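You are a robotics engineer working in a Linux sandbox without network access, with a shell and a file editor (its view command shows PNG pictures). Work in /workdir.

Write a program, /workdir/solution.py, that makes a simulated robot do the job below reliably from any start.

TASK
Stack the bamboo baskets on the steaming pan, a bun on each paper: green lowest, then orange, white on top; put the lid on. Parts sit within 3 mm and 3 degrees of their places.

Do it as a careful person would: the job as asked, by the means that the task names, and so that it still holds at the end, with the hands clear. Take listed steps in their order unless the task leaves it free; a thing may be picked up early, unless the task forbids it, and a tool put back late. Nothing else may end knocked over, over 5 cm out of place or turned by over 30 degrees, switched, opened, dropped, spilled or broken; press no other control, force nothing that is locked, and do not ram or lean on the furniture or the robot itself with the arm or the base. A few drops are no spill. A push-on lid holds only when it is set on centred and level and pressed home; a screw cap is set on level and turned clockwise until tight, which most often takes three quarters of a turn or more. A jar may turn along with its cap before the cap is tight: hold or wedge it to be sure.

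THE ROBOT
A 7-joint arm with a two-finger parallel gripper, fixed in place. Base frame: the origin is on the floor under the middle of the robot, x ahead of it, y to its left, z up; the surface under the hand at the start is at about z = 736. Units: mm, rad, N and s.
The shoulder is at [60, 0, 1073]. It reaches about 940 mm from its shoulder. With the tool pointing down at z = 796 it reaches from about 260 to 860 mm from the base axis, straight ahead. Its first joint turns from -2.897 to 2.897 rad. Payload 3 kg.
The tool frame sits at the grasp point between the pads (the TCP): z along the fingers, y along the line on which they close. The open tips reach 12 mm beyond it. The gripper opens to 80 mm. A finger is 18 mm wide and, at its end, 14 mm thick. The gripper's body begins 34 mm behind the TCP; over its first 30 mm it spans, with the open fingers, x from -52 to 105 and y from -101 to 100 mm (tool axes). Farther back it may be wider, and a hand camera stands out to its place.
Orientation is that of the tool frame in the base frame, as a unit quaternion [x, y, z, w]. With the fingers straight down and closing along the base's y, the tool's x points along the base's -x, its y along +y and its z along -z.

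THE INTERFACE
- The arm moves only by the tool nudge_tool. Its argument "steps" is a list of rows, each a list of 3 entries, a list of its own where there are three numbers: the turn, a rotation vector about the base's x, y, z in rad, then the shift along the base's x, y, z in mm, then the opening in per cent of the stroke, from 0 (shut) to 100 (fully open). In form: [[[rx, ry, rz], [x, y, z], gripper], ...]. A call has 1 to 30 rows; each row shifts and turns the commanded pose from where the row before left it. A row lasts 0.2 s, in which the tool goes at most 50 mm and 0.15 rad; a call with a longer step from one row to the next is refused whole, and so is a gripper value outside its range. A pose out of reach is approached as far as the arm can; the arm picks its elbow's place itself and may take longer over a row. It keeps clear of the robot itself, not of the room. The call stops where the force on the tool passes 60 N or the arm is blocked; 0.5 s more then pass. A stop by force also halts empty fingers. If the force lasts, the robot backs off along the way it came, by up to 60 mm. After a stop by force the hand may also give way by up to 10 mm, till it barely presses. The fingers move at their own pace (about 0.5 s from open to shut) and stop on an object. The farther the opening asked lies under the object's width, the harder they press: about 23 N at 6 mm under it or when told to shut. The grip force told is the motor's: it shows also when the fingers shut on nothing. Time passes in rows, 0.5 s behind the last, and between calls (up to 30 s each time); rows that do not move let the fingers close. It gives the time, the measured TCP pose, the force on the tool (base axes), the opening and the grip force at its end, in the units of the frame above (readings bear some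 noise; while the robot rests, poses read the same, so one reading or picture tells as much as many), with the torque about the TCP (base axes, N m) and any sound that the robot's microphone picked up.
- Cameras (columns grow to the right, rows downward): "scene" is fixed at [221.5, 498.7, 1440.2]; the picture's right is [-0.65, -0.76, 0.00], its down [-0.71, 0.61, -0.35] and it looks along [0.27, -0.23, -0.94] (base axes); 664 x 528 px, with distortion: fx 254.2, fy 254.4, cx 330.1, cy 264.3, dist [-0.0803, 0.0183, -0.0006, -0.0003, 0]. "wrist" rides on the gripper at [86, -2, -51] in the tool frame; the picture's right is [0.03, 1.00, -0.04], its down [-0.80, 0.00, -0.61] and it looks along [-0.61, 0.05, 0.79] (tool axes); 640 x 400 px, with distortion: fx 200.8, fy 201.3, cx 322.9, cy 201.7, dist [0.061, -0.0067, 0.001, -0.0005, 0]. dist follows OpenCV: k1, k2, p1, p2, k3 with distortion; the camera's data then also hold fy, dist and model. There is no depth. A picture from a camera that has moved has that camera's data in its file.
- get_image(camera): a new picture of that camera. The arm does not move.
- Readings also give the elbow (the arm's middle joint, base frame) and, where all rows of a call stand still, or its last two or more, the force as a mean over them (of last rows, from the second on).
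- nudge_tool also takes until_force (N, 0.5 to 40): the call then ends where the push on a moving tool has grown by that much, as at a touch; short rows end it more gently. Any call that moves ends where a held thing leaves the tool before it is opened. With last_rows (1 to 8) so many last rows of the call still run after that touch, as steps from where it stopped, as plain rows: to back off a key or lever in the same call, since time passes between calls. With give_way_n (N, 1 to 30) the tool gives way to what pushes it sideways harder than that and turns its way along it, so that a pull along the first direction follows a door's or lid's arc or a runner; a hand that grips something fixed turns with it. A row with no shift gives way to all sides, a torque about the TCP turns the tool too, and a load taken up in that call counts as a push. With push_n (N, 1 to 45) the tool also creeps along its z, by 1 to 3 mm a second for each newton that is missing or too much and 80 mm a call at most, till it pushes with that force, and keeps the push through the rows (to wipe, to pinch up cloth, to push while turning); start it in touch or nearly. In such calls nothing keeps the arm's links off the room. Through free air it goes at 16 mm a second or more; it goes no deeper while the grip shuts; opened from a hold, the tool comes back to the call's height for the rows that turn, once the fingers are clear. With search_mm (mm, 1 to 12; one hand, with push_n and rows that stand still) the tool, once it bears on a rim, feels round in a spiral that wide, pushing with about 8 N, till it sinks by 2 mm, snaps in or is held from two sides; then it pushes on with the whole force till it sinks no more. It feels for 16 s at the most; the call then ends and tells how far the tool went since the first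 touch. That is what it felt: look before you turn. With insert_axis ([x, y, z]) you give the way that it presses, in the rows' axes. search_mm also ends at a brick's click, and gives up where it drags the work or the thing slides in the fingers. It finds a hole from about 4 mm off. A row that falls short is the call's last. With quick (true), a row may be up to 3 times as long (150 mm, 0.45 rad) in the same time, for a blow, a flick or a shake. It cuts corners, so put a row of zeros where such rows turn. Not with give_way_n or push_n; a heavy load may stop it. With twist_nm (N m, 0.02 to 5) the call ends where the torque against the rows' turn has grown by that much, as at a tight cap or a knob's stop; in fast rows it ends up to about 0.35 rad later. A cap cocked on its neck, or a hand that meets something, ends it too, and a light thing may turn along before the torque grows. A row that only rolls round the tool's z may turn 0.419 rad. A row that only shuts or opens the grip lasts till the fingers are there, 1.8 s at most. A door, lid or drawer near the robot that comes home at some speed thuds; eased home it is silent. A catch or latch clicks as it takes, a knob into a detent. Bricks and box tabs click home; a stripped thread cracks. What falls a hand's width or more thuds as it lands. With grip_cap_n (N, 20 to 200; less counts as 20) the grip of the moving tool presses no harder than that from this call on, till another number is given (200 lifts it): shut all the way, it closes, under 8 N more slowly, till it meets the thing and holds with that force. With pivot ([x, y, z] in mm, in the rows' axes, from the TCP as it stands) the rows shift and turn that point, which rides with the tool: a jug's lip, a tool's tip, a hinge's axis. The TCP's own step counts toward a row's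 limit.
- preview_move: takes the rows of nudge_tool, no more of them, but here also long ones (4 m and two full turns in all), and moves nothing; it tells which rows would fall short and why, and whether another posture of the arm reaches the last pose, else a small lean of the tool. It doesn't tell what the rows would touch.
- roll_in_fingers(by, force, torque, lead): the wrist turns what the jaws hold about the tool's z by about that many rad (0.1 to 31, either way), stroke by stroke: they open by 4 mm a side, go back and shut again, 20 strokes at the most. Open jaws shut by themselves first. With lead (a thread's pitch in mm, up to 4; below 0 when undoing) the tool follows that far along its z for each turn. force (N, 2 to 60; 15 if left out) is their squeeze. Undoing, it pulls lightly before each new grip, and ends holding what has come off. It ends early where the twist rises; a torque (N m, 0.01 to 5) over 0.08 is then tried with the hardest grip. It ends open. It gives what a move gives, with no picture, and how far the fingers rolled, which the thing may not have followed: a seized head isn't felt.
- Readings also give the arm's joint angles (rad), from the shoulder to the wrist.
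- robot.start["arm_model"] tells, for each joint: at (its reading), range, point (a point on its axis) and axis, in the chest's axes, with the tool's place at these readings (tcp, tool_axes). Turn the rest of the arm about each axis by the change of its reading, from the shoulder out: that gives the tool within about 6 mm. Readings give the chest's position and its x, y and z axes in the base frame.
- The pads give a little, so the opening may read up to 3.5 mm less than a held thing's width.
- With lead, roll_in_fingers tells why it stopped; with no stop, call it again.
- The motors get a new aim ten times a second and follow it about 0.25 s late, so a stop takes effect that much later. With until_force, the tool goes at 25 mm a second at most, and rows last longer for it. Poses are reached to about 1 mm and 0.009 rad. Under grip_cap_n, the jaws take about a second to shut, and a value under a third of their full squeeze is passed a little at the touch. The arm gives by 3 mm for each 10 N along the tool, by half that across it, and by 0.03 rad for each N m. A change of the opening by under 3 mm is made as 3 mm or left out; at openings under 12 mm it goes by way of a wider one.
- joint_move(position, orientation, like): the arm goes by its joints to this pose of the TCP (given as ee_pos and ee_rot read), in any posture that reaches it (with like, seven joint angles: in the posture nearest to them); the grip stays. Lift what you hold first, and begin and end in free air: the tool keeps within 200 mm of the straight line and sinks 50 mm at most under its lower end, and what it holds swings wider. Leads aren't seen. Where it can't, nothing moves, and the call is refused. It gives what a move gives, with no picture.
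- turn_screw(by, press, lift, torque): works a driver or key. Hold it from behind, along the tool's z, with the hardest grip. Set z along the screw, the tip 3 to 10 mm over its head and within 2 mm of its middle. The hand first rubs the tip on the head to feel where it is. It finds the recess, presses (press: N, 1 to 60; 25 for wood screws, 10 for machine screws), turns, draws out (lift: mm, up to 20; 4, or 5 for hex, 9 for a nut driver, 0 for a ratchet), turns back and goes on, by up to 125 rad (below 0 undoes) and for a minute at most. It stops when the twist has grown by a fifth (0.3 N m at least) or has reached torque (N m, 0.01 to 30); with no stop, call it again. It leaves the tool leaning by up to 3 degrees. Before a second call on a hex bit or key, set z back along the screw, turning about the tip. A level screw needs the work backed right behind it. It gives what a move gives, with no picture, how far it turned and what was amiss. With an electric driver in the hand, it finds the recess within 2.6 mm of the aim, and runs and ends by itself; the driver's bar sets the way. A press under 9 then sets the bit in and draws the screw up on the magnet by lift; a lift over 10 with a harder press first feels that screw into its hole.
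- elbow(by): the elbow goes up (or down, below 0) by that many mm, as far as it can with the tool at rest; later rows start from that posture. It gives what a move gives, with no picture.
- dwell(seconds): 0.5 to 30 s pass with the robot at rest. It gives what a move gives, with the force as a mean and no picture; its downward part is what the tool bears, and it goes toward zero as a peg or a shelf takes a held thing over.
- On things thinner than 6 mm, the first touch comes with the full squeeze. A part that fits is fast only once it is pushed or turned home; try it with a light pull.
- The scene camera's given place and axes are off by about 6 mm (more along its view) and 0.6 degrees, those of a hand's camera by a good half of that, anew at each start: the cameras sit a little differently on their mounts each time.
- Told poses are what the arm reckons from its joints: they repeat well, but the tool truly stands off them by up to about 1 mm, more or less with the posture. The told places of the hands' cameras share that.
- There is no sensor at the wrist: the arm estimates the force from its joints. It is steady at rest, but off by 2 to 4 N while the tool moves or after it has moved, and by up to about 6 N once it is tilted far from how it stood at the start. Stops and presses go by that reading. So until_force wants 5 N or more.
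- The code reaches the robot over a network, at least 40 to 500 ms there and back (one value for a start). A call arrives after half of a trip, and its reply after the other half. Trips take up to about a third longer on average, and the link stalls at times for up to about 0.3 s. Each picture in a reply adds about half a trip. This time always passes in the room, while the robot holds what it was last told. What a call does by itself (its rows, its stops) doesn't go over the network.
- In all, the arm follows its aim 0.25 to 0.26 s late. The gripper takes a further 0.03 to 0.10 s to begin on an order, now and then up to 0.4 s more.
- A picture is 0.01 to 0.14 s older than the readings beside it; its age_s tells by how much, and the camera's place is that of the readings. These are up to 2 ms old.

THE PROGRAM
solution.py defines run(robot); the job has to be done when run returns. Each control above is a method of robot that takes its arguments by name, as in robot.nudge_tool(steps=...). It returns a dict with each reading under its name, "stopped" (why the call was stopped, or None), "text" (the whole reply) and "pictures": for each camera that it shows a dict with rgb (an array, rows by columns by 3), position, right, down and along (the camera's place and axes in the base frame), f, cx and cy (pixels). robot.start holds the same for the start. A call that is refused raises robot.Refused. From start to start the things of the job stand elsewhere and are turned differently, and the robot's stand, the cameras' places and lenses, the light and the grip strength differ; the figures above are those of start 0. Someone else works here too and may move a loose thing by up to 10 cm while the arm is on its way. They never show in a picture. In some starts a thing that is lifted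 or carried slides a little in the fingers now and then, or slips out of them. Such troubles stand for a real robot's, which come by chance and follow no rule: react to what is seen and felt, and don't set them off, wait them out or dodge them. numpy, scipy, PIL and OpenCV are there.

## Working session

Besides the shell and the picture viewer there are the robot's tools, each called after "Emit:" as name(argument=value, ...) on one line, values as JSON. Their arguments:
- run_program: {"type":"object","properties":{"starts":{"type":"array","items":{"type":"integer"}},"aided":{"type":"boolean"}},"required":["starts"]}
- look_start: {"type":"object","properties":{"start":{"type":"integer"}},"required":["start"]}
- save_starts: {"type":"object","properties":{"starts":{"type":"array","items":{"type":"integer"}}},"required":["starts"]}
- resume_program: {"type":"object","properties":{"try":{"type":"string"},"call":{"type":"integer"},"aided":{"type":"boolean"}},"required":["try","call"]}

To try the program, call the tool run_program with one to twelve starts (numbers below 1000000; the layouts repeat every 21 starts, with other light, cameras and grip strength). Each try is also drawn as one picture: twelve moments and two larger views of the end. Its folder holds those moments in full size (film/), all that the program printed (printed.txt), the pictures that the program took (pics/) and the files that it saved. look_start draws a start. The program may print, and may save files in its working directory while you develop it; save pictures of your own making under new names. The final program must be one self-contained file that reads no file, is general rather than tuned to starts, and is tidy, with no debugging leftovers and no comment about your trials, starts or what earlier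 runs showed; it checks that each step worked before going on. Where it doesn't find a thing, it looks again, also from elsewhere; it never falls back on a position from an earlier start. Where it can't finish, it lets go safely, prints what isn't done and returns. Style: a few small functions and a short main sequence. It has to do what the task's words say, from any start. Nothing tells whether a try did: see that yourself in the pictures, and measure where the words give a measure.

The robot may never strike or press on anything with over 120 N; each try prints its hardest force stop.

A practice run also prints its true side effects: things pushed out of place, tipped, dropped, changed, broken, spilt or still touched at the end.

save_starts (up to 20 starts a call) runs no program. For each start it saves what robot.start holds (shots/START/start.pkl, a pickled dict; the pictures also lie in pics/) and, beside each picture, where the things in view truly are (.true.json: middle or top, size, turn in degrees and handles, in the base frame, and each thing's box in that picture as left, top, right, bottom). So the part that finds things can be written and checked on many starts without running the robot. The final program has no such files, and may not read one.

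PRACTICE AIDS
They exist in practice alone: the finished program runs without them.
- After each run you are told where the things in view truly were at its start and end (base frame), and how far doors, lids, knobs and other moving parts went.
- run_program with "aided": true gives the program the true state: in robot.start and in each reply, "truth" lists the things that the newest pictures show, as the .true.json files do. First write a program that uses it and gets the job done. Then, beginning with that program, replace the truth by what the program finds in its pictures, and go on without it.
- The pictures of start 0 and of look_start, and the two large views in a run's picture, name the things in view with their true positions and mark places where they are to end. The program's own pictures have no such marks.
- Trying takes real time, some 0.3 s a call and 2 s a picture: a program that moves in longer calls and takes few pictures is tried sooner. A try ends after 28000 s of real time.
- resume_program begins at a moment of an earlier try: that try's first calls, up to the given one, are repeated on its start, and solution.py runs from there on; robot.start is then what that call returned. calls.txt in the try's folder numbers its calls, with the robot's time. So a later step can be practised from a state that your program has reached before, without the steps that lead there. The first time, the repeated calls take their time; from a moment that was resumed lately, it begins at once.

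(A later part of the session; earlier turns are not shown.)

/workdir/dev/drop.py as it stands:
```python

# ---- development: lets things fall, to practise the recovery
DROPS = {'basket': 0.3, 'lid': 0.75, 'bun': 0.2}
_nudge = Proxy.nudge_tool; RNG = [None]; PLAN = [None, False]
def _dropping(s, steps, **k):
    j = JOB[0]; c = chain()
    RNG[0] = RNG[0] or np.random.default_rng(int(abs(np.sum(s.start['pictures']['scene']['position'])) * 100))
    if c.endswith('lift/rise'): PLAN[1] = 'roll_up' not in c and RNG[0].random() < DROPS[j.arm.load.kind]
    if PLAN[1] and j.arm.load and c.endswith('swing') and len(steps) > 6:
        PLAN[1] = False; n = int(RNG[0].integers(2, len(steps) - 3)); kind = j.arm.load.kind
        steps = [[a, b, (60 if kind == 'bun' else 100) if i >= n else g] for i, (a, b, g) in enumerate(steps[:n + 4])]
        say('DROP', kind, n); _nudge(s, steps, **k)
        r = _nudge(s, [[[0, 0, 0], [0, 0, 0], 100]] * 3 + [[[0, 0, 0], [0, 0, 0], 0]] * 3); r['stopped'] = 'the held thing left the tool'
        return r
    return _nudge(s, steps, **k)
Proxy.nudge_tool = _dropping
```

```bash
cd /workdir && ls && ls dev && cat dev/build.sh && wc -l dev/vis.py dev/act.py && cat dev/vis.py
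```

```text
dev
pics
runs
shots
solution.py
start0
a.py
act.py
act_v3.py
b.py
build.sh
buns.pkl
bunsets.pkl
c.py
cal.pkl
cam.py
common.py
d.py
dr.sh
drop.py
e.py
ed.py
f.py
fix0.npy
full.py
g.py
g0.png
g1.png
g2.png
g3.png
h.py
held.pkl
log.py
mv.py
pl.py
probe.py
rows.npy
sb.py
show.py
sum.py
t1.py
t10.py
t11.py
t12.py
t13.py
t14.py
t15.py
t16.py
t17.py
t18.py
t19.py
t2.py
t20.py
t21.py
t22.py
t23.py
t24.py
t25.py
t26.py
t27.py
t28.py
t29.py
t3.py
t30.py
t4.py
t5.py
t6.py
t7.py
t8.py
t9.py
tr.sh
v1.png
v2.png
vis.py
vis_v3.py
#!/bin/sh
cd /workdir; cat dev/vis.py dev/act.py > dev/full.py
case "$1" in final) cat dev/full.py;; drop) cat dev/full.py dev/log.py dev/drop.py;; *) cat dev/full.py dev/log.py;; esac > solution.py
python3 -c "import ast;ast.parse(open('solution.py').read())"; wc -l solution.py
  499 dev/vis.py
  621 dev/act.py
 1120 total
"""Stacks three bamboo baskets with buns on the steaming pan and puts the lid on.

Lengths are in mm, angles in rad. The shapes are those of a kit of nominal size. The kit's
real scale, the table's height and the hand camera's mounting error are measured on the pan.
"""
import itertools
from collections import namedtuple
from contextlib import suppress
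from dataclasses import dataclass, field, replace

import cv2
import numpy as np
from numpy.linalg import norm
from scipy import ndimage
from scipy.optimize import least_squares
from scipy.spatial import cKDTree
from scipy.spatial.distance import cdist
from scipy.spatial.transform import Rotation

LAYERS = ("green", "orange", "white")
PROFILES = {  # the (radius, height) of circles on each kind of thing
    "pan": [(85.6, 58), (68, 64)],
    "basket": [(75, 0.5), (74.5, 22), (75, 44), (68.5, 50), (65, 50), (65, 42), (65, 34), (65, 24)],
    "lid": [(75, 0.5), (75, 18), (55, 23), (35, 27), (12, 52), (9, 55)],
    "bun": [(15.4, 0), (16.8, 2), (17.9, 4.5), (18.5, 7), (18.7, 10), (18.4, 13), (17.6, 16), (16.1, 19), (13.9, 21.5),
            (4, 30)],
}
HOLES = np.concatenate([18 * k * np.exp(2j * np.pi * np.arange(6 * k) / (6 * k)) for k in (1, 2, 3)])
PAPERS = np.array([[36 * np.cos(a), 36 * np.sin(a), 12] for a in np.radians([90, 210, 330])])
FLANGE_RADIUS, PAPER_RADIUS, BUN_MIDDLE = 85.6, 22, 11
MIDDLES = {"basket": 30, "lid": 15, "bun": BUN_MIDDLE}
PLATE_HEIGHT, FLOOR_HEIGHT, BASKET_PITCH, TRAY_FLOOR, TRAY_RIM = 58, 12, 44, 4, 11.5
FINGER = [(9, 15, -7, 12.2), (10, 18.5, -12, -7), (10, 22, -17, -12), (10.5, 26, -34, -17)]
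HAND = [([-21, -102, -110], [21, 102, -34]), ([-54, -25, -110], [-21, 25, -45]), ([72, -22, -110], [118, 22, -46]),
        ([21, -12, -110], [72, 12, -68]), ([-50, -95, -170], [50, 95, -100]), ([-48, -48, -290], [48, 48, -170])]
ROUGH_TABLE = 738
PLAUSIBLE, SURE = 0.6, 0.74  # the support needed to confirm a known thing, and to believe in a new one
PLEATED = 0.85  # the support that a round thing gets only if it has a bun's pleats
UP = np.array([0.0, 0.0, 1.0])


# ---------------------------------------------------------------- geometry

def turn(vector):
    return Rotation.from_rotvec(vector).as_matrix()


def heading(angle):
    return np.stack([np.cos(angle), np.sin(angle), np.zeros_like(angle)], -1)


def circle(radius, height, count):
    return radius * heading(np.arange(count) * 2 * np.pi / count) + height * UP


def grid(centre, half, step):
    """A square of level points around the centre."""
    x, y = np.mgrid[-half:half + step:step, -half:half + step:step]
    return np.stack([x, y, 0 * x], -1) + centre


def apart(a, b):
    """The distance as seen from above."""
    return norm((np.asarray(a) - b)[..., :2], axis=-1)


@dataclass(eq=False)
class Thing:
    kind: str
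    pos: np.ndarray  # the middle of its foot
    scale: float
    rot: np.ndarray = field(default_factory=lambda: np.eye(3))
    colour: str = ""
    support: float = 0.0  # the share of its edges that the last picture bore out

    def at(self, points):
        return self.pos + self.scale * np.asarray(points, float) @ self.rot.T

    def surface(self):
        count = 48 if self.kind == "bun" else 96
        return self.at(np.concatenate([circle(r, z, count) for r, z in PROFILES[self.kind]]))

    def middle(self):
        return self.at(MIDDLES[self.kind] * UP)

    def slant(self):
        """The turn that takes the vertical to the thing's axis."""
        hinge = np.cross(UP, self.rot[:, 2])
        return hinge * np.arctan2(norm(hinge), self.rot[2, 2]) / (norm(hinge) + 1e-9)

    def is_upright(self):
        return norm(self.slant()) < 0.25

    def is_like(self, other):
        return (self.kind, self.colour) == (other.kind, other.colour)

    def overlaps(self, other):
        return apart(self.pos, other.pos) < 0.8 * self.scale * sum(max(PROFILES[t.kind])[0] for t in (self, other))

    def carried(self, shift, rot):
        """The thing after a turn about the origin and a shift."""
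        return replace(self, pos=shift + rot @ self.pos, rot=rot @ self.rot)

    def slanted(self, slant, rise=0.0):
        """The thing turned about its middle to another slant."""
        new = replace(self, rot=turn(slant))
        return replace(new, pos=self.pos + self.middle() - new.middle() + rise * UP)

    def levelled(self, height):
        return replace(self, pos=np.r_[self.pos[:2], height], rot=turn(np.arctan2(*self.rot[1::-1, 0]) * UP))


def hand_boxes(opening):
    """The lower and upper corners of boxes that enclose the hand, in tool axes; the fingers come first."""
    fingers = [np.sort([[-half, side * opening / 2, back], [half, side * (opening / 2 + thick), front]], axis=0)
               for side in (1, -1) for half, thick, back, front in FINGER]
    return np.array(fingers + HAND, float)


# ---------------------------------------------------------------- seeing

class View:
    """A picture with its camera model, corrected by a shift and turn on the mount and by colour gains."""

    def __init__(self, picture, mount=np.zeros(6), gains=1.0):
        axes = np.array([picture["right"], picture["down"], picture["along"]], float).T
        self.picture = picture
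        self.pos = picture["position"] + axes @ mount[:3]
        self.rot = axes @ turn(mount[3:])
        self.focal = np.array([picture["f"], picture.get("fy", picture["f"])])
        self.centre = np.array([picture["cx"], picture["cy"]])
        self.dist = np.array(picture.get("dist", np.zeros(5)), float)
        self.rgb = np.minimum(picture["rgb"] * np.float32(gains), 255)
        self.clear = np.ones(self.rgb.shape[:2], np.float32)

    def project(self, points):
        local = (points - self.pos) @ self.rot
        x, y = np.moveaxis(local[..., :2] / np.maximum(local[..., 2:], 1.0), -1, 0)
        k1, k2, p1, p2, k3 = self.dist
        r2 = np.minimum(x * x + y * y, 5.0)
        gain = 1 + r2 * (k1 + r2 * (k2 + r2 * k3)) + 2 * np.clip(p1 * y + p2 * x, -0.1, 0.1)
        return np.stack([x * gain + p2 * r2, y * gain + p1 * r2], -1) * self.focal + self.centre

    def rays(self, pixels):
        bent = ((pixels - self.centre) / self.focal).reshape(-1, 1, 2)
        flat = cv2.undistortPoints(bent, np.eye(3), self.dist)[:, 0]
        return np.c_[flat, np.ones(len(flat))] @ self.rot.T

    @staticmethod
    def read(image, pixels):
        table = pixels.astype(np.float32).reshape(len(pixels), -1, 2)
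        return cv2.remap(image, table, None, cv2.INTER_LINEAR).reshape(pixels.shape[:-1] + image.shape[2:])

    def colours(self, points):
        return self.read(self.rgb, self.project(points))

    def shows(self, points):
        return self.read(self.clear, self.project(points)) > 0.99

    def overlooks(self, points):
        """Whether the points are seen steeply enough to be placed well."""
        return apart(points, self.pos) < 1.7 * (self.pos[2] - points[..., 2])

    def without(self, solids):
        """The same view with these convex solids, each given by points, masked out."""
        masked = object.__new__(View)
        masked.__dict__.update(self.__dict__, clear=self.clear.copy())
        for points in solids:
            hull = cv2.convexHull(np.round(self.project(points)).astype(np.int32))
            cv2.fillConvexPoly(masked.clear, hull, 0)
            cv2.polylines(masked.clear, [hull], True, 0, 3)
        return masked


def warmth(rgb):
    """High on bamboo; about zero or below on paper, metal and the table."""
    return (rgb[..., 0] - rgb[..., 2]) / (rgb[..., 0] + rgb[..., 2] + 20)


def peaks(score, least, size):
    """The indices of the local maxima over a least value, best first."""
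    found = np.argwhere((score == ndimage.maximum_filter(score, size)) & (score > least))
    return sorted(map(tuple, found), key=lambda index: -score[index])


def meeting_point(origin_a, ray_a, origin_b, ray_b):
    """The point of ray b that is nearest to ray a, and by how much the rays miss."""
    a, b = np.linalg.lstsq(np.c_[ray_a, -ray_b], origin_b - origin_a, rcond=None)[0]
    return origin_b + b * ray_b, norm(origin_a + a * ray_a - origin_b - b * ray_b)


def dark_spots(view, centre, half, step):
    """Spots like the pan's holes in a level square, as complex numbers x + iy."""
    points = grid(centre, half, step)
    grey = view.colours(points).mean(-1)
    plain = cv2.morphologyEx(grey, cv2.MORPH_CLOSE, np.ones((int(11 / step) | 1,) * 2))
    depth = plain - grey
    dark = (depth > 0.15 * plain + 5) & (depth > 0.5 * ndimage.maximum_filter(depth, int(9 / step)))
    _, _, stats, middles = cv2.connectedComponentsWithStats(dark.astype(np.uint8))
    sizes = stats[:, 2:4] * step
    xy = points[0, 0, :2] + step * middles[(sizes.min(1) > 3.5) & (sizes.max(1) < 13), ::-1]
    return xy[:, 0] + 1j * xy[:, 1]


def see_pan(view, centre, half, step):
    """The pan whose plate is as high as the centre and the places of the holes that were seen; else None."""
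    spots = dark_spots(view, centre, half, step)
    tree = cKDTree(np.c_[spots.real, spots.imag])
    a, b = spots[tree.query_pairs(44, output_type="ndarray")].T
    guesses = ((a + b)[:, None] / 2 + (a - b)[:, None] / 36 * HOLES)[abs(a - b) > 29]
    if not len(guesses):
        return None
    misses, nearest = tree.query(np.stack([guesses.real, guesses.imag], -1))
    best = np.minimum(misses, 4).sum(1).argmin()
    hit = misses[best] < 4
    if hit.sum() < 24:
        return None
    holes = spots[nearest[best, hit]]
    spin, middle = np.polyfit(HOLES[hit], holes, 1)
    pan = Thing("pan", np.array([middle.real, middle.imag, centre[2] - PLATE_HEIGHT * abs(spin)]),
                abs(spin), turn(np.angle(spin) * UP))
    return pan, np.c_[holes.real, holes.imag, np.full(len(holes), centre[2])]


def fit_mount(sightings):
    """The camera's mounting error, the pan and the misfit in px, from several (view, pan, holes)."""
    first = sightings[0][1]
    pattern = np.c_[HOLES.real, HOLES.imag, np.full(len(HOLES), PLATE_HEIGHT)]
    matches = [(view.picture, view.project(holes), cKDTree(replace(pan, rot=first.rot).at(pattern)).query(holes)[1])
               for view, pan, holes in sightings]

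    def moved(x):
        return replace(first, pos=first.pos + x[6:9], scale=first.scale + x[9], rot=turn(x[10] * UP) @ first.rot)

    def errors(x):
        misses = [View(picture, x[:6]).project(moved(x).at(pattern[which])) - pixels
                  for picture, pixels, which in matches]
        return np.r_[x[:3] / 4, x[3:6] / 0.01, np.concatenate(misses).ravel()]

    result = least_squares(errors, np.zeros(11), x_scale="jac", loss="soft_l1", f_scale=0.5)
    return result.x[:6], moved(result.x), np.percentile(abs(result.fun), 90)


def white_balance(sightings):
    """The colour gains that make the pan's plate grey."""
    metal = np.concatenate([view.colours(pan.at(circle(45, PLATE_HEIGHT, 40))) for view, pan, _ in sightings])
    tint = np.median((metal + 1) / (metal[:, 1:2] + 1), axis=0)
    return tint.max() / tint


def in_open(view, basket, points):
    """Which points in a basket the camera sees over its rim."""
    eye, local = ((p - basket.pos) @ basket.rot / basket.scale for p in (view.pos, points))
    crossing = local + (eye - local) * (50 - local[..., 2:]) / (eye[2] - local[..., 2:])
    return (norm(crossing[..., :2], axis=-1) < 63) & view.shows(points)


def turned_to_papers(view, basket):
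    """The basket turned about its axis so that its papers lie where the picture is white."""
    discs = (PAPERS[:, None] + np.r_[circle(10, 0, 8), circle(19, 0, 24)]).reshape(-1, 3)

    def whiteness(guess):
        points = guess.at(discs)
        rgb = view.colours(points)
        return ((np.clip((0.12 - warmth(rgb)) * 12, -1, 1) - (rgb[:, 0] < 60)) * in_open(view, guess, points)).sum()

    turns = np.radians(sorted(range(-60, 60, 3), key=abs))
    return max((replace(basket, rot=basket.rot @ turn(a * UP)) for a in turns), key=whiteness)


def model_edges(view, thing):
    """The visible points on a thing's outline and papers, with normals in the picture that lead off it."""
    def normals(points):
        pixels = view.project(points)
        along = np.roll(pixels, 1, 0) - np.roll(pixels, -1, 0)
        across = along[:, ::-1] * [1, -1] / (norm(along, axis=1, keepdims=True) + 1e-9)
        return across * np.sign((across * (pixels - pixels.mean(0))).sum(1, keepdims=True))

    surface = thing.surface()
    outline = surface[cv2.convexHull(view.project(surface).astype(np.float32), returnPoints=False)[:, 0]]
    edges = [np.c_[outline, normals(outline)][view.shows(outline)]]
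    if thing.kind == "basket":
        for paper in PAPERS:
            rim = thing.at(paper + circle(PAPER_RADIUS, 0, 30))
            edges.append(np.c_[rim, -normals(rim)][in_open(view, thing, rim)])
    return np.hsplit(np.concatenate(edges), [3])


def picture_edges(view, pixels, normals, reach, bamboo):
    """How far along each normal the picture has an edge, whether it has one, and whether it could show one."""
    steps = np.arange(-reach - 1.5, reach + 1.6, 0.5)
    line = pixels[:, None] + normals[:, None] * steps[:, None]
    strip = view.read(view.rgb, line)
    if bamboo and reach > 2.5:
        slope = -ndimage.gaussian_filter1d(np.clip(warmth(strip), 0, 0.22), 2, axis=1, order=1) / 0.006
    elif bamboo:
        slope = -ndimage.gaussian_filter1d(strip[..., 0] - strip[..., 2], 1.2, axis=1, order=1) / 2
    else:
        slope = norm(ndimage.gaussian_filter1d(strip, 1.2, axis=1, order=1) @ (2.5 * np.eye(3) - 0.5), axis=-1) / 2.5
    clear = ndimage.minimum_filter1d(view.read(view.clear, line) > 0.99, 7, axis=1)
    slope, middle = slope * clear, len(steps) // 2
    best = (slope * np.exp(-0.5 * (steps / reach) ** 2))[:, 2:-2].argmax(1) + 2
    rows = np.arange(len(best))
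    best = best + np.argmax([slope[rows, best + k] for k in (-1, 0, 1)], axis=0) - 1
    before, top, after = (slope[rows, best + k] for k in (-1, 0, 1))
    fine = np.clip((after - before) / np.maximum(2 * top - before - after, 1e-6), -1, 1)
    telling = clear[:, middle - 1:middle + 2].all(1) & ((warmth(strip[:, middle:]).min(1) < 0.15) | (not bamboo))
    return steps[best] + 0.25 * fine, telling & (top > np.maximum(1, np.maximum(before, after))), telling


def match_edges(view, thing, reach):
    """For each point on a thing's edges: its px per step of six motions, and what the picture has there."""
    points, normals = model_edges(view, thing)
    if len(points) < 16:
        return np.zeros((1, 6)), np.zeros(1), *np.zeros((2, 1), bool)
    pixels = view.project(points)
    motions = [*np.eye(3), *(np.cross(axis, points - thing.pos) / 60 for axis in np.eye(3))]
    rates = np.array([((view.project(points + motion) - pixels) * normals).sum(1) for motion in motions]).T
    return rates, *picture_edges(view, pixels, normals, reach, thing.kind in ("basket", "lid"))


def fit(views, thing, slack=8, free=False):
    """The thing moved by up to about slack onto its edges in the pictures: level, or also free to rise and tilt."""
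    used = np.array([1, 1, free, free, free, thing.kind == "basket"])
    moved, px_per_mm = np.zeros(6), views[0].focal[0] / norm(thing.pos - views[0].pos)
    for reach in np.maximum(slack * px_per_mm * np.array([1, 0.7, 0.4, 0.2, 0, 0]), 2.0):
        rates, offsets, found, telling = map(np.concatenate, zip(*(match_edges(v, thing, reach) for v in views)))
        rates, change = rates * used, np.zeros(6)
        for spread in reach * np.array([1, 0.5, 0.3, 0.3, 0.3]):
            weighted = rates.T * found / (1 + ((offsets - rates @ change) / spread) ** 2) ** 2
            change = np.linalg.solve(weighted @ rates + 0.3 * np.eye(6), weighted @ offsets - 0.3 * moved)
        moved += change
        borne_out = found & (abs(offsets - rates @ change) < 1.2)
        thing = replace(thing, pos=thing.pos + change[:3], rot=turn(change[3:] / 60) @ thing.rot,
                        support=borne_out.mean() / max(telling.mean(), 0.6))
    return thing


def distinct(guesses):
    """The plausible guesses that overlap no better one."""
    things = []
    for guess in sorted(guesses, key=lambda thing: -thing.support):
        if guess.support > PLAUSIBLE and not any(guess.overlaps(other) for other in things):
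            things.append(guess)
    return things


def is_woven(view, lid):
    """Whether the picture is evenly straw-coloured where the lid's top would be."""
    top = lid.at(np.concatenate([circle(r, 25, 40) for r in (25, 35, 45, 55)]))
    red, green, _ = view.colours(top)[view.shows(top)].T
    return len(red) > 100 and np.percentile(red, 6) > 0.58 * np.percentile(red, 90) and green.sum() > 0.65 * red.sum()


def bamboo_spots(view, centre, half, scale):
    """Where rings of bamboo seem to stand as high as the centre, in a square around it."""
    points = grid(centre + 30 * UP, half + 100, 4)
    warm = np.clip((warmth(view.colours(points)) - 0.03) / 0.07, 0, 1)
    radii = apart(grid(UP, 100, 4), UP) / scale
    wall, around = abs(radii - 66) < 7, abs(radii - 85) < 7
    score = cv2.filter2D(warm, -1, wall / wall.sum() - 0.5 * around / around.sum()) * view.overlooks(points)
    return [points[index] - 30 * UP for index in peaks(score, 0.4, 15)]


def see_bamboo(view, centre, half, scale):
    """The baskets and lids that stand as high as the centre, in a square around it."""
    things = []
    for foot in bamboo_spots(view, centre, half, scale):
        lid = fit([view], Thing("lid", foot, scale), 25)
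        basket = fit([view], turned_to_papers(view, fit([view], Thing("basket", foot, scale), 25)))
        if basket.support > lid.support:
            things.append(basket)
        elif is_woven(view, lid):
            things.append(lid)
    return distinct(things)


def fit_propped(views, thing):
    """The basket or lid, which may be propped on something, at whichever slant suits the pictures best."""
    guesses = [thing, thing.slanted(0 * UP, 40)]
    for angle in (0.25, 0.55, 0.85):
        guesses += [thing.slanted(slant, 60 * (angle - norm(thing.slant()))) for slant in circle(angle, 0, 8)]
    for slack, keep in ((25, 12), (15, 4), (8, 1)):
        if thing.kind == "basket":
            guesses = [turned_to_papers(views[0], guess) for guess in guesses]
        guesses = sorted((fit(views, guess, slack, free=True) for guess in guesses), key=lambda t: -t.support)[:keep]
    return guesses[0]


def pleats(view, bun, shifts):
    """For each shift of a bun, the share of the texture on it that is pleats winding up to its top."""
    radii = np.arange(5, 16)
    heights = np.interp(radii, [4, 7, 12, 16], [27.5, 26, 23.7, 19])
    rings = np.array([circle(r, z, 96) @ turn(0.002 * max(r - 7, 0) ** 2 * UP).T for r, z in zip(radii, heights)])
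    waves = np.fft.rfft(np.log(view.colours(bun.at(rings) + shifts[:, None, None]).mean(-1) + 10))
    return (abs(waves[..., 13:16].mean(1)) ** 2).sum(-1) / ((abs(waves[..., 4:]) ** 2).mean(1).sum(-1) + 1e-4)


def fit_bun(view, bun):
    """The bun moved onto its pleats, where they show, and onto its outline; both count as support."""
    shifts = grid(np.zeros(3), 10, 1.25).reshape(-1, 3)
    shares = pleats(view, bun, shifts)
    shift, slack = (shifts[shares.argmax()], 0) if shares.max() > 0.3 else (0, 3)
    bun = fit([view], replace(bun, pos=bun.pos + shift), slack)
    colour = bun_colour(np.median(view.colours(bun.at(circle(10, 24, 24))), axis=0))
    return replace(bun, colour=colour, support=0.8 * bun.support + 0.6 * shares.max())


def ripple(views, bun, radius, height):
    """How much the brightness ripples along the visible parts of a circle on a bun."""
    ring = bun.at(circle(radius, height, 96))
    greys = np.array([np.log(view.colours(ring).mean(-1) + 10) for view in views])
    facing = np.array([(ring - bun.middle()) @ (view.pos - bun.pos) > 8 * norm(view.pos - bun.pos) for view in views])
    return abs(greys - ndimage.median_filter(greys, (1, 7), mode="wrap"))[facing].sum() / (facing.sum() + 3)


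def fit_tipped(views, bun):
    """The bun at whichever slant best explains its outline, its pleated top and its smooth foot."""
    bun = fit(views, bun, 15, free=True)
    slants = np.concatenate([[0 * UP]] + [circle(angle, 0, 18) for angle in (0.9, 1.6, 2.3)])
    return max((fit(views, bun.slanted(slant), 5, free=True) for slant in slants),
               key=lambda guess: guess.support + 3 * (ripple(views, guess, 14, 21) - ripple(views, guess, 18, 6)))


def bun_colour(rgb):
    red, green, blue = rgb + 5
    if green < 1.26 * blue and red < 1.5 * blue:
        return "white"
    return "green" if green > 0.97 * red else "orange"


def see_buns(view, centre, half, scale):
    """The buns that stand about as high as the centre, in a square around it."""
    middles = grid(centre + BUN_MIDDLE * scale * UP, half, 2.5)
    sight = middles - view.pos
    side = np.cross(sight, [1, 0, 0])
    axes = [a / norm(a, axis=-1, keepdims=True) for a in (side, np.cross(sight, side))]
    spokes = np.stack([x * axes[0] + y * axes[1] for x, y, _ in circle(1, 0, 24)], 2)
    inner, outer = (view.project(middles[:, :, None] + (17.7 * scale + d) * spokes) for d in (-2.5, 2.5))
    inside, outside = (np.log(view.read(view.rgb, pixels) + 15) for pixels in (inner, outer))
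    contrast = norm((inside - outside) @ (2.5 * np.eye(3) - 0.5), axis=-1) * view.read(view.clear, outer)
    mottling = norm((inside - inside.mean(-1, keepdims=True)).std(2), axis=-1)
    score = (contrast / (contrast + 0.3)).mean(2) - mottling - ~view.overlooks(middles)
    feet = middles - BUN_MIDDLE * scale * UP
    return distinct([fit_bun(view, Thing("bun", feet[index], scale)) for index in peaks(score, 0.3, 5)[:24]])


def is_table(view, points):
    red, green, blue = np.moveaxis(view.colours(points) + 10, -1, 0)
    return (green > 1.1 * red) & (blue > 0.97 * red)


def is_on_table(view, bun):
    return is_table(view, bun.at(circle(26, 5, 24))).mean() > 0.55


def see_tray_rim(view, bun):
    """Points on and beyond the tray's rim around a bun; none if it lies on the bare table."""
    if is_on_table(view, bun):
        return np.empty((0, 3))
    points = grid(bun.at((TRAY_RIM - TRAY_FLOOR) * UP), 48, 2)
    beyond = ndimage.binary_opening(is_table(view, points), np.ones((2, 2)))
    return points[ndimage.binary_dilation(beyond, apart(grid(UP, 8, 2), UP) < 8.5)]


def stereo_points(first, second):
    """The places of corners that two nearby views both show."""
    a, b = (view.rgb.mean(-1).astype(np.uint8) for view in (first, second))
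    mask = cv2.erode(first.clear, np.ones((15, 15))).astype(np.uint8)
    corners = cv2.goodFeaturesToTrack(a, 900, 0.02, 4, mask=mask)
    if corners is None:
        return []
    guesses = second.project(first.pos + 500 * first.rays(corners))[:, None].astype(np.float32, order="C")
    matches, tracked, _ = cv2.calcOpticalFlowPyrLK(a, b, corners, guesses, winSize=(13, 13), maxLevel=2,
                                                   flags=cv2.OPTFLOW_USE_INITIAL_FLOW)
    pairs = itertools.compress(zip(first.rays(corners), second.rays(matches)), tracked[:, 0])
    meetings = [meeting_point(first.pos, one, second.pos, other) for one, other in pairs]
    return [point for point, miss in meetings if miss < 2.5]


def board_through(points, table):
    """Points all over the steep board, such as a leaflet, on which most of the given points lie."""
    if len(points) < 20:
        return np.empty((0, 3))
    a, b, c = np.random.default_rng(0).choice(points, (3, 500))
    normals = np.cross(b - a, c - a)
    normals /= norm(normals, axis=1, keepdims=True) + 1e-9
    near = (abs(points @ normals.T - (a * normals).sum(1)) < 8) & (apart(normals, 0) > 0.6)
    points = points[near[:, near.sum(0).argmax()]]
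    points = points[cKDTree(points).query_ball_point(points, 45, return_length=True) > 3]
    if len(points) < 20:
        return np.empty((0, 3))
    middle = points.mean(0)
    normal = np.linalg.svd(points - middle)[2][2]
    across = np.cross(UP, normal) / apart(normal, 0)
    slope = np.cross(normal, across) / apart(normal, 0)
    ends = (points - middle) @ across
    along, rise = np.mgrid[ends.min() - 12:ends.max() + 20:10, table - middle[2]:points[:, 2].max() - middle[2] + 40:10]
    return middle + along.reshape(-1, 1) * across + rise.reshape(-1, 1) * slope
```

```bash
cd /workdir && sed -n 1,330p dev/act.py
```

```text
# ---------------------------------------------------------------- moving

SHOULDER = np.array([60.0, 0.0, 1073.0])
DOWN = np.diag([-1.0, 1.0, -1.0])
STILL = (np.zeros(3), np.zeros(3))
MID_TWIST, MAX_STRETCH, WRIST_RADIUS = 0.95, 714, 58
YAWS = np.radians(np.arange(0, 360, 10))
PITCHES = (0, 0.1, -0.1, 0.2, -0.2, 0.3, -0.3, 0.45, 0.6, 0.75, 0.9)
Grip = namedtuple("Grip", "points standoffs rolls width spare force")  # where, how wide and how hard to take a thing
GRIPS = {
    "basket": Grip([(0, 70, 38), (0, -70, 38)], [0], [0], 9, 20, 40),
    "lid": Grip([(0, 0, 46)], [0], [0], 24, 24, 40),
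    "bun": Grip([(0, 0, BUN_MIDDLE)], [6, 8, 10, 12], [0, -0.15, 0.15], 36, 8, 20),
}
TOLERANCE = 1.8  # how far off its place a part may be seen; the rest of the 3 mm is left for errors of sight


class Setback(Exception):
    """A step went wrong, but may be tried again."""


class Stuck(Exception):
    """The job can't be carried on."""


def bearing(points):
    return np.arctan2(points[..., 1] - SHOULDER[1], points[..., 0] - SHOULDER[0])


def around_robot(radius, angle, height):
    return SHOULDER * [1, 1, 0] + np.asarray(radius)[..., None] * heading(angle) + np.multiply.outer(height, UP)


def attitude(yaw, pitch=0.0, roll=0.0):
    """The axes of a tool that points about down; a pitch over zero raises the camera."""
    angles = np.stack(np.broadcast_arrays(yaw, pitch, roll), -1)
    return Rotation.from_euler("ZYX", angles.reshape(-1, 3)).as_matrix().reshape(*angles.shape, 3) @ DOWN


def twist(pos, rot):
    """How far the wrist is turned from having the camera on the robot's side."""
    yaw = np.arctan2(-rot[..., 1, 0], -rot[..., 0, 0])
    return (yaw - bearing(pos) - MID_TWIST + np.pi) % (2 * np.pi) - np.pi + MID_TWIST


def polar(pos, rot):
    """A pose as its radius, bearing, height, twist, pitch and roll."""
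    lean = Rotation.from_matrix(rot @ DOWN).as_euler("ZYX")[1:]
    return np.r_[apart(pos, SHOULDER), bearing(pos), pos[2], twist(pos, rot), lean]


def stretch(pos, rot):
    """The distance from the shoulder to the wrist."""
    reach = np.einsum("...i,...ij->...j", pos - SHOULDER, rot)
    return np.hypot(reach[..., 2] - 207, apart(reach, 0) - 88)


def in_reach(pos, rot):
    return pos - 1.1 * np.maximum(stretch(pos, rot) - MAX_STRETCH, 0)[..., None] * heading(bearing(pos))


def box_points(box, counts=(2, 2, 2)):
    return np.array(list(itertools.product(*map(np.linspace, *box, counts))))


def wrist_balls(pos, rot):
    """The middles of balls that enclose the wrist and the forearm, which bulges to the left."""
    axis, back = rot[:, 2], SHOULDER + 100 * UP - pos
    left = np.cross(axis, back) / norm(np.cross(axis, back))
    wrist = pos - 207 * axis + 88 * np.cross(left, axis)
    forearm = (SHOULDER - wrist) / norm(SHOULDER - wrist)
    balls = np.array([[-20, 0], [30, 0], [75, 0], [30, 90], [80, 90], [0, 180], [60, 180], [0, 270]])
    return wrist + balls @ [left, forearm]


def merit(pos, rot, boxes, obstacles):
    """How good a pose is: mainly the room in mm that the hand has there, less what it strains the arm."""
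    span, off_middle = stretch(pos, rot), abs(twist(pos, rot) - MID_TWIST)
    if not 260 < span < MAX_STRETCH or off_middle > (2.8 if span < 650 else 2.5):
        return -np.inf
    local = rot.T @ (obstacles - pos).T
    beyond = np.maximum(boxes[:, 0, :, None] - local, local - boxes[:, 1, :, None])
    gaps = (norm(np.maximum(beyond, 0), axis=1) + np.minimum(beyond.max(1), 0)).min(1, initial=99)
    wrist_gap = cdist(wrist_balls(pos, rot), obstacles).min(initial=999) - WRIST_RADIUS
    room = min(gaps[:-len(HAND)].min(), gaps[-len(HAND):].min() / 2, wrist_gap / 3)
    return 6 * (1 - np.exp(-room / 4)) - max(span - 695, 0) / 15 - 0.05 * off_middle ** 2


class Arm:
    """The arm with its gripper, its camera and what it holds."""

    def __init__(self, robot):
        self.robot, self.readings = robot, robot.start
        self.opening, self.mount, self.gains = 80.0, np.zeros(6), 1.0
        self.load = None  # the thing held, in tool axes
        self.lost_at = None  # where a thing has slipped out

    @property
    def pos(self):
        return np.array(self.readings["ee_pos"], float)

    @property
    def rot(self):
        return Rotation.from_quat(self.readings["ee_rot"]).as_matrix()

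    def send(self, moves, **options):
        rows = [[list(spin), list(shift), self.opening / 0.8] for spin, shift in moves]
        for first in range(0, len(rows), 30):
            self.readings = self.robot.nudge_tool(steps=rows[first:first + 30], **options)
            gone = "left the tool" in str(self.readings["stopped"])
            if self.load and (gone or self.readings["width"] < 0.4 * GRIPS[self.load.kind].width):
                kind, self.lost_at, self.load, self.opening = self.load.kind, self.held().pos, None, 40
                raise Setback(f"the {kind} slipped out of the fingers")
            if self.readings["stopped"]:
                return

    def follow(self, poses, step=45, **options):
        moves = []
        for (pos, rot), (next_pos, next_rot) in zip([(self.pos, self.rot), *poses], poses):
            spin, shift = Rotation.from_matrix(next_rot @ rot.T).as_rotvec(), next_pos - pos
            count = int(max(norm(shift) / step, norm(spin) / 0.14)) + 1
            moves += [(spin / count, shift / count)] * count
        self.send(moves + [STILL] * 2, **options)

    def lower(self, pos, rot, step=5, via=()):
        """Lines up over a pose, or over a point on the way, and feels down to it; gives how far off the tool ends."""
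        way = [*via, pos]
        self.follow([(point, rot) for point in [np.r_[way[0][:2], self.pos[2]], *way]], step, until_force=7)
        return norm(self.pos - pos)

    def rise(self, by):
        self.follow([(in_reach(self.pos + by * UP, self.rot), self.rot)], by / 3)

    def unwind(self):
        """Changes to the plain posture, with the elbow up and the shoulder facing the tool."""
        self.readings = self.robot.elbow(by=300)
        with suppress(self.robot.Refused):
            self.readings = self.robot.joint_move(position=self.readings["ee_pos"], orientation=self.readings["ee_rot"],
                                                  like=[bearing(self.pos), 0, 0, 1.9, 0, 1.2, -MID_TWIST])

    def grip(self, opening, **options):
        self.opening, self.load = min(opening, 80.0), None
        self.send([STILL], **options)
        return self.readings["width"]

    def set_down(self, pos, rot, leeway):
        """Lowers the held thing to a pose and lets go, unless it touches more than leeway above; tells which."""
        if self.lower(pos + 9 * UP, rot) < 3:
            self.lower(pos - 1.5 * UP, rot, 2)
        if norm(self.pos - pos) > leeway:
            return False
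        pos = np.r_[pos[:2], self.pos[2] + 1]
        for _ in range(5):
            if apart(self.held().pos, pos + rot @ self.load.pos) > 0.55:
                self.follow([(pos, rot)])
        self.let_go()
        return True

    def let_go(self):
        """Opens the fingers and draws them off; twists them free first if bamboo clings to one and moves along."""
        thing = self.held()
        self.grip(self.readings["width"] + (5 if thing.kind == "bun" else 20))
        if thing.kind != "bun" and apart(fit([self.view()], thing, 12).pos, thing.pos) > 4:
            self.follow([(self.pos, turn(spin * UP) @ self.rot) for spin in (0.15, -0.15, 0.15, 0)])
        self.rise(45)

    def hold(self, thing):
        self.load, self.lost_at = thing.carried(-self.rot.T @ self.pos, self.rot.T), None

    def held(self):
        return self.load.carried(self.pos, self.rot)

    def pose_for(self, place, spin):
        """The tool's pose that has the held thing in this place, turned by spin about its axis."""
        rot = turn(spin * UP) @ place.rot @ self.load.rot.T
        return place.pos - rot @ self.load.pos, rot

    def view(self):
        picture = self.robot.get_image(camera="wrist")["pictures"]["wrist"]
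        boxes = np.maximum(hand_boxes(self.readings["width"])[:2 * len(FINGER) + 1], [-999, -999, -60])
        return View(picture, self.mount, self.gains).without([box_points(box) @ self.rot.T + self.pos for box in boxes])


# ---------------------------------------------------------------- the job

class Job:
    """What is known of the table, and the steps of the work."""

    def __init__(self, robot):
        self.arm = Arm(robot)
        self.table, self.scale = ROUGH_TABLE, 1.0
        self.stack, self.buns, self.loose = [], [], []  # from the pan up; in the top basket; on the table
        self.leaflet, self.tray_rim = np.empty((2, 0, 3))
        self.bad_grips = []
        self.taken = []  # the things taken from the table or the tray, as they stood there

    def obstacles(self, near, reach, but=None):
        things = [thing for thing in self.stack + self.buns + self.loose if thing is not but]
        points = np.concatenate([self.leaflet, self.tray_rim, *(thing.surface() for thing in things)])[::2]
        return points[apart(points, near) < reach]

    def safe_heights(self, path, rots):
        """How high the tool has to be at each pose to pass over everything, with what it holds."""
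        relief = np.full((300, 300), self.table + 55 * self.scale)
        points = self.obstacles(SHOULDER, 1400)
        np.maximum.at(relief, tuple((points[:, :2] / 10 + 150).astype(int).T), points[:, 2])
        parts = [box_points(box, (3, 7, 3)) for box in hand_boxes(80)]
        hand = np.concatenate(parts + ([self.arm.load.surface()] if self.arm.load else [])) @ rots.transpose(0, 2, 1)
        balls = np.array([wrist_balls(pos, rot) - pos for pos, rot in zip(path, rots)])
        hand = np.concatenate([hand, balls - WRIST_RADIUS * UP], axis=1)
        x, y, _ = ((hand + path[:, None]) / 10 + 150).astype(int).T
        return (ndimage.maximum_filter(relief, 7)[x, y].T - hand[..., 2]).max(1) + 18

    def travel(self, pos, rot):
        """Goes to a pose; first unwinds the arm, high over the table, if its shoulder has turned away."""
        angle = bearing(self.arm.pos)
        if not self.arm.load and abs(self.arm.readings["joint angles"][0] - angle) > 1.5:
            self.swing(around_robot(550, angle, self.table + 420), attitude(angle + MID_TWIST))
            self.arm.unwind()
        self.swing(pos, rot)

    def swing(self, pos, rot):
        """Swings round the base to a pose, or to as far above it as is safe."""
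        start, end = polar(self.arm.pos, self.arm.rot), polar(pos, rot)
        count = 2 + int(norm((end - start) / [35, 0.05, 45, 0.12, 0.12, 0.12]))
        radius, angle, height, wrist, pitch, roll = np.linspace(start, end, count).T
        if self.arm.load:
            height[1:-1] = height.min()
        rots = attitude(angle + wrist, pitch, roll)
        path = in_reach(around_robot(radius, angle, height), rots)
        height = np.maximum(height, self.safe_heights(path, rots))
        path[:, 2] = np.minimum(np.maximum.accumulate(height), np.maximum.accumulate(height[::-1])[::-1])
        self.arm.follow(list(zip(in_reach(path, rots), rots)))
        if self.arm.readings["stopped"]:
            raise Setback(f"the arm was stopped: {self.arm.readings['stopped']}")

    def look(self, point, distance=200, wrist=1.3, pitch=0.35):
        """A view of a point; at the usual pitch it is from straight above."""
        rot = attitude(bearing(point) + wrist, pitch)
        self.travel(point - rot @ (distance * np.array([-0.38, 0, 0.925]) + [88, 0, -52]), rot)
        view = self.arm.view()
        return view.without([self.arm.held().surface()]) if self.arm.load else view

    def sweep(self, angle):
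        """Views of the whole table, beginning at this bearing."""
        for radius, wrist in ((700, 1.3), (430, 1.3), (720, 2.4), (520, -0.6)):
            for offset in (-0.5, 0, 0.5, 1, -1):
                yield self.look(around_robot(radius, np.clip(angle + offset, -2.5, 2.5), self.table), 340, wrist, 0.2)

    def find_pan(self):
        scene = View(self.arm.robot.start["pictures"]["scene"])
        others = (self.look(around_robot(480, angle, self.table), 420, 0, 0) for angle in (0, 0.8, 1.6, -0.8, -1.6))
        for view in itertools.chain([scene], others):
            found = see_pan(view, around_robot(300, 0, self.table + PLATE_HEIGHT), 850, 1.5)
            if found:
                yield found[0]

    def calibrate(self):
        """Measures the camera's mounting, the table's height and the kit's scale on the pan's holes."""
        for pan in self.find_pan():
            sightings = []
            for pose in [(330, -1.2, 0), (200, -1.2, 0.3), (210, 0, -0.4), (320, 0, 0.3), (170, 0, 0.2),
                         (210, 1.3, -0.3), (190, 2.7, 0), (300, 1.3, 0.35), (170, 1.3, 0.35)]:
                view = self.look(pan.at(PLATE_HEIGHT * UP), *pose)
                found = see_pan(view, pan.at(PLATE_HEIGHT * UP), 190, 0.5)
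                if found:
                    pan = found[0]
                    sightings = [s for s in sightings if apart(s[1].pos, pan.pos) < 30] + [(view, *found)]
            if len(sightings) >= 6:
                mount, pan, misfit = fit_mount(sightings)
                if misfit < 0.6:
                    self.arm.mount, self.arm.gains = mount, white_balance(sightings)
                    self.stack, self.table, self.scale = [pan], pan.pos[2], pan.scale
                    return
        raise Stuck("the steaming pan was not found")

    def find_leaflet(self):
        """Places the leaflet that stands behind the work, so that the hand can keep off it."""
        pan, views = self.stack[0].pos, []
        rot = attitude(bearing(pan), -0.45)
        for side in (120, 40, -40, -120):
            self.travel(around_robot(apart(pan, SHOULDER), bearing(pan), self.table + 330) + side * rot[:, 1], rot)
            views.append(self.arm.view())
        points = np.reshape([p for pair in zip(views, views[1:]) for p in stereo_points(*pair)], (-1, 3))
        self.leaflet = board_through(points[(apart(points, pan) < 750) & (points[:, 2] > self.table + 70)], self.table)

    def note(self, view):
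        """Brings the list of loose things up to date; gives those that the view shows."""
        view = view.without([thing.surface() for thing in self.stack] + [self.leaflet] * bool(len(self.leaflet)))
        below, tray = np.r_[view.pos[:2], self.table], TRAY_FLOOR * self.scale
        half = min(1.7 * (view.pos[2] - self.table), 420)
        guesses = see_bamboo(view, below, half, self.scale)
        for bun in see_buns(view, below + tray * UP, half, self.scale):
            sight = (bun.pos - view.pos) / (view.pos[2] - bun.pos[2])
            guesses.append(replace(bun, pos=bun.pos + tray * sight * is_on_table(view, bun)))
        seen = distinct([new for new in guesses if new.kind == "bun" or new.support > SURE
                         or any(old.kind == new.kind and apart(old.pos, new.pos) < 4 for old in self.loose)])
        self.loose = seen + [old for old in self.loose if not any(old.overlaps(new) for new in seen)
                             and not (norm(old.pos - view.pos) < 280 and view.shows(old.surface()).all())]
        return seen

    def survey(self):
        self.calibrate()
        self.find_leaflet()
        for view in itertools.islice(self.sweep(bearing(self.stack[0].pos)), 3):
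            self.note(view)

    def look_closely(self, guess, wrist=1.3):
        """The guessed thing as a close view shows it, if it stands there upright; else None."""
        view = self.look(guess.at(20 * UP), 190 if guess.kind == "bun" else 230, wrist)
        seen = [thing for thing in self.note(view) if thing.is_like(guess) and thing.overlaps(guess)]
        if guess.kind == "bun":
            self.tray_rim = np.r_[self.tray_rim[apart(self.tray_rim, guess.pos) > 60], see_tray_rim(view, guess)]
        if seen and (guess.kind != "bun" or seen[0].support > PLEATED):
            return seen[0]
        self.loose = [thing for thing in self.loose if not (thing.is_like(guess) and thing.overlaps(guess))]
        return None

    def find_standing(self, wanted):
        """A thing like the wanted one that stands upright on the table or the tray; else None."""
        def appeal(thing):
            others = [other.pos for other in self.loose + self.stack if other is not thing]
            return thing.support > SURE, apart(others, thing.pos).min()

        search = self.sweep(bearing(self.stack[0].pos))
        for wrist in [1.3, 2.3, 0.3] * 14:
            if guesses := list(filter(wanted.is_like, self.loose)):
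                if thing := self.look_closely(max(guesses, key=appeal), wrist):
```

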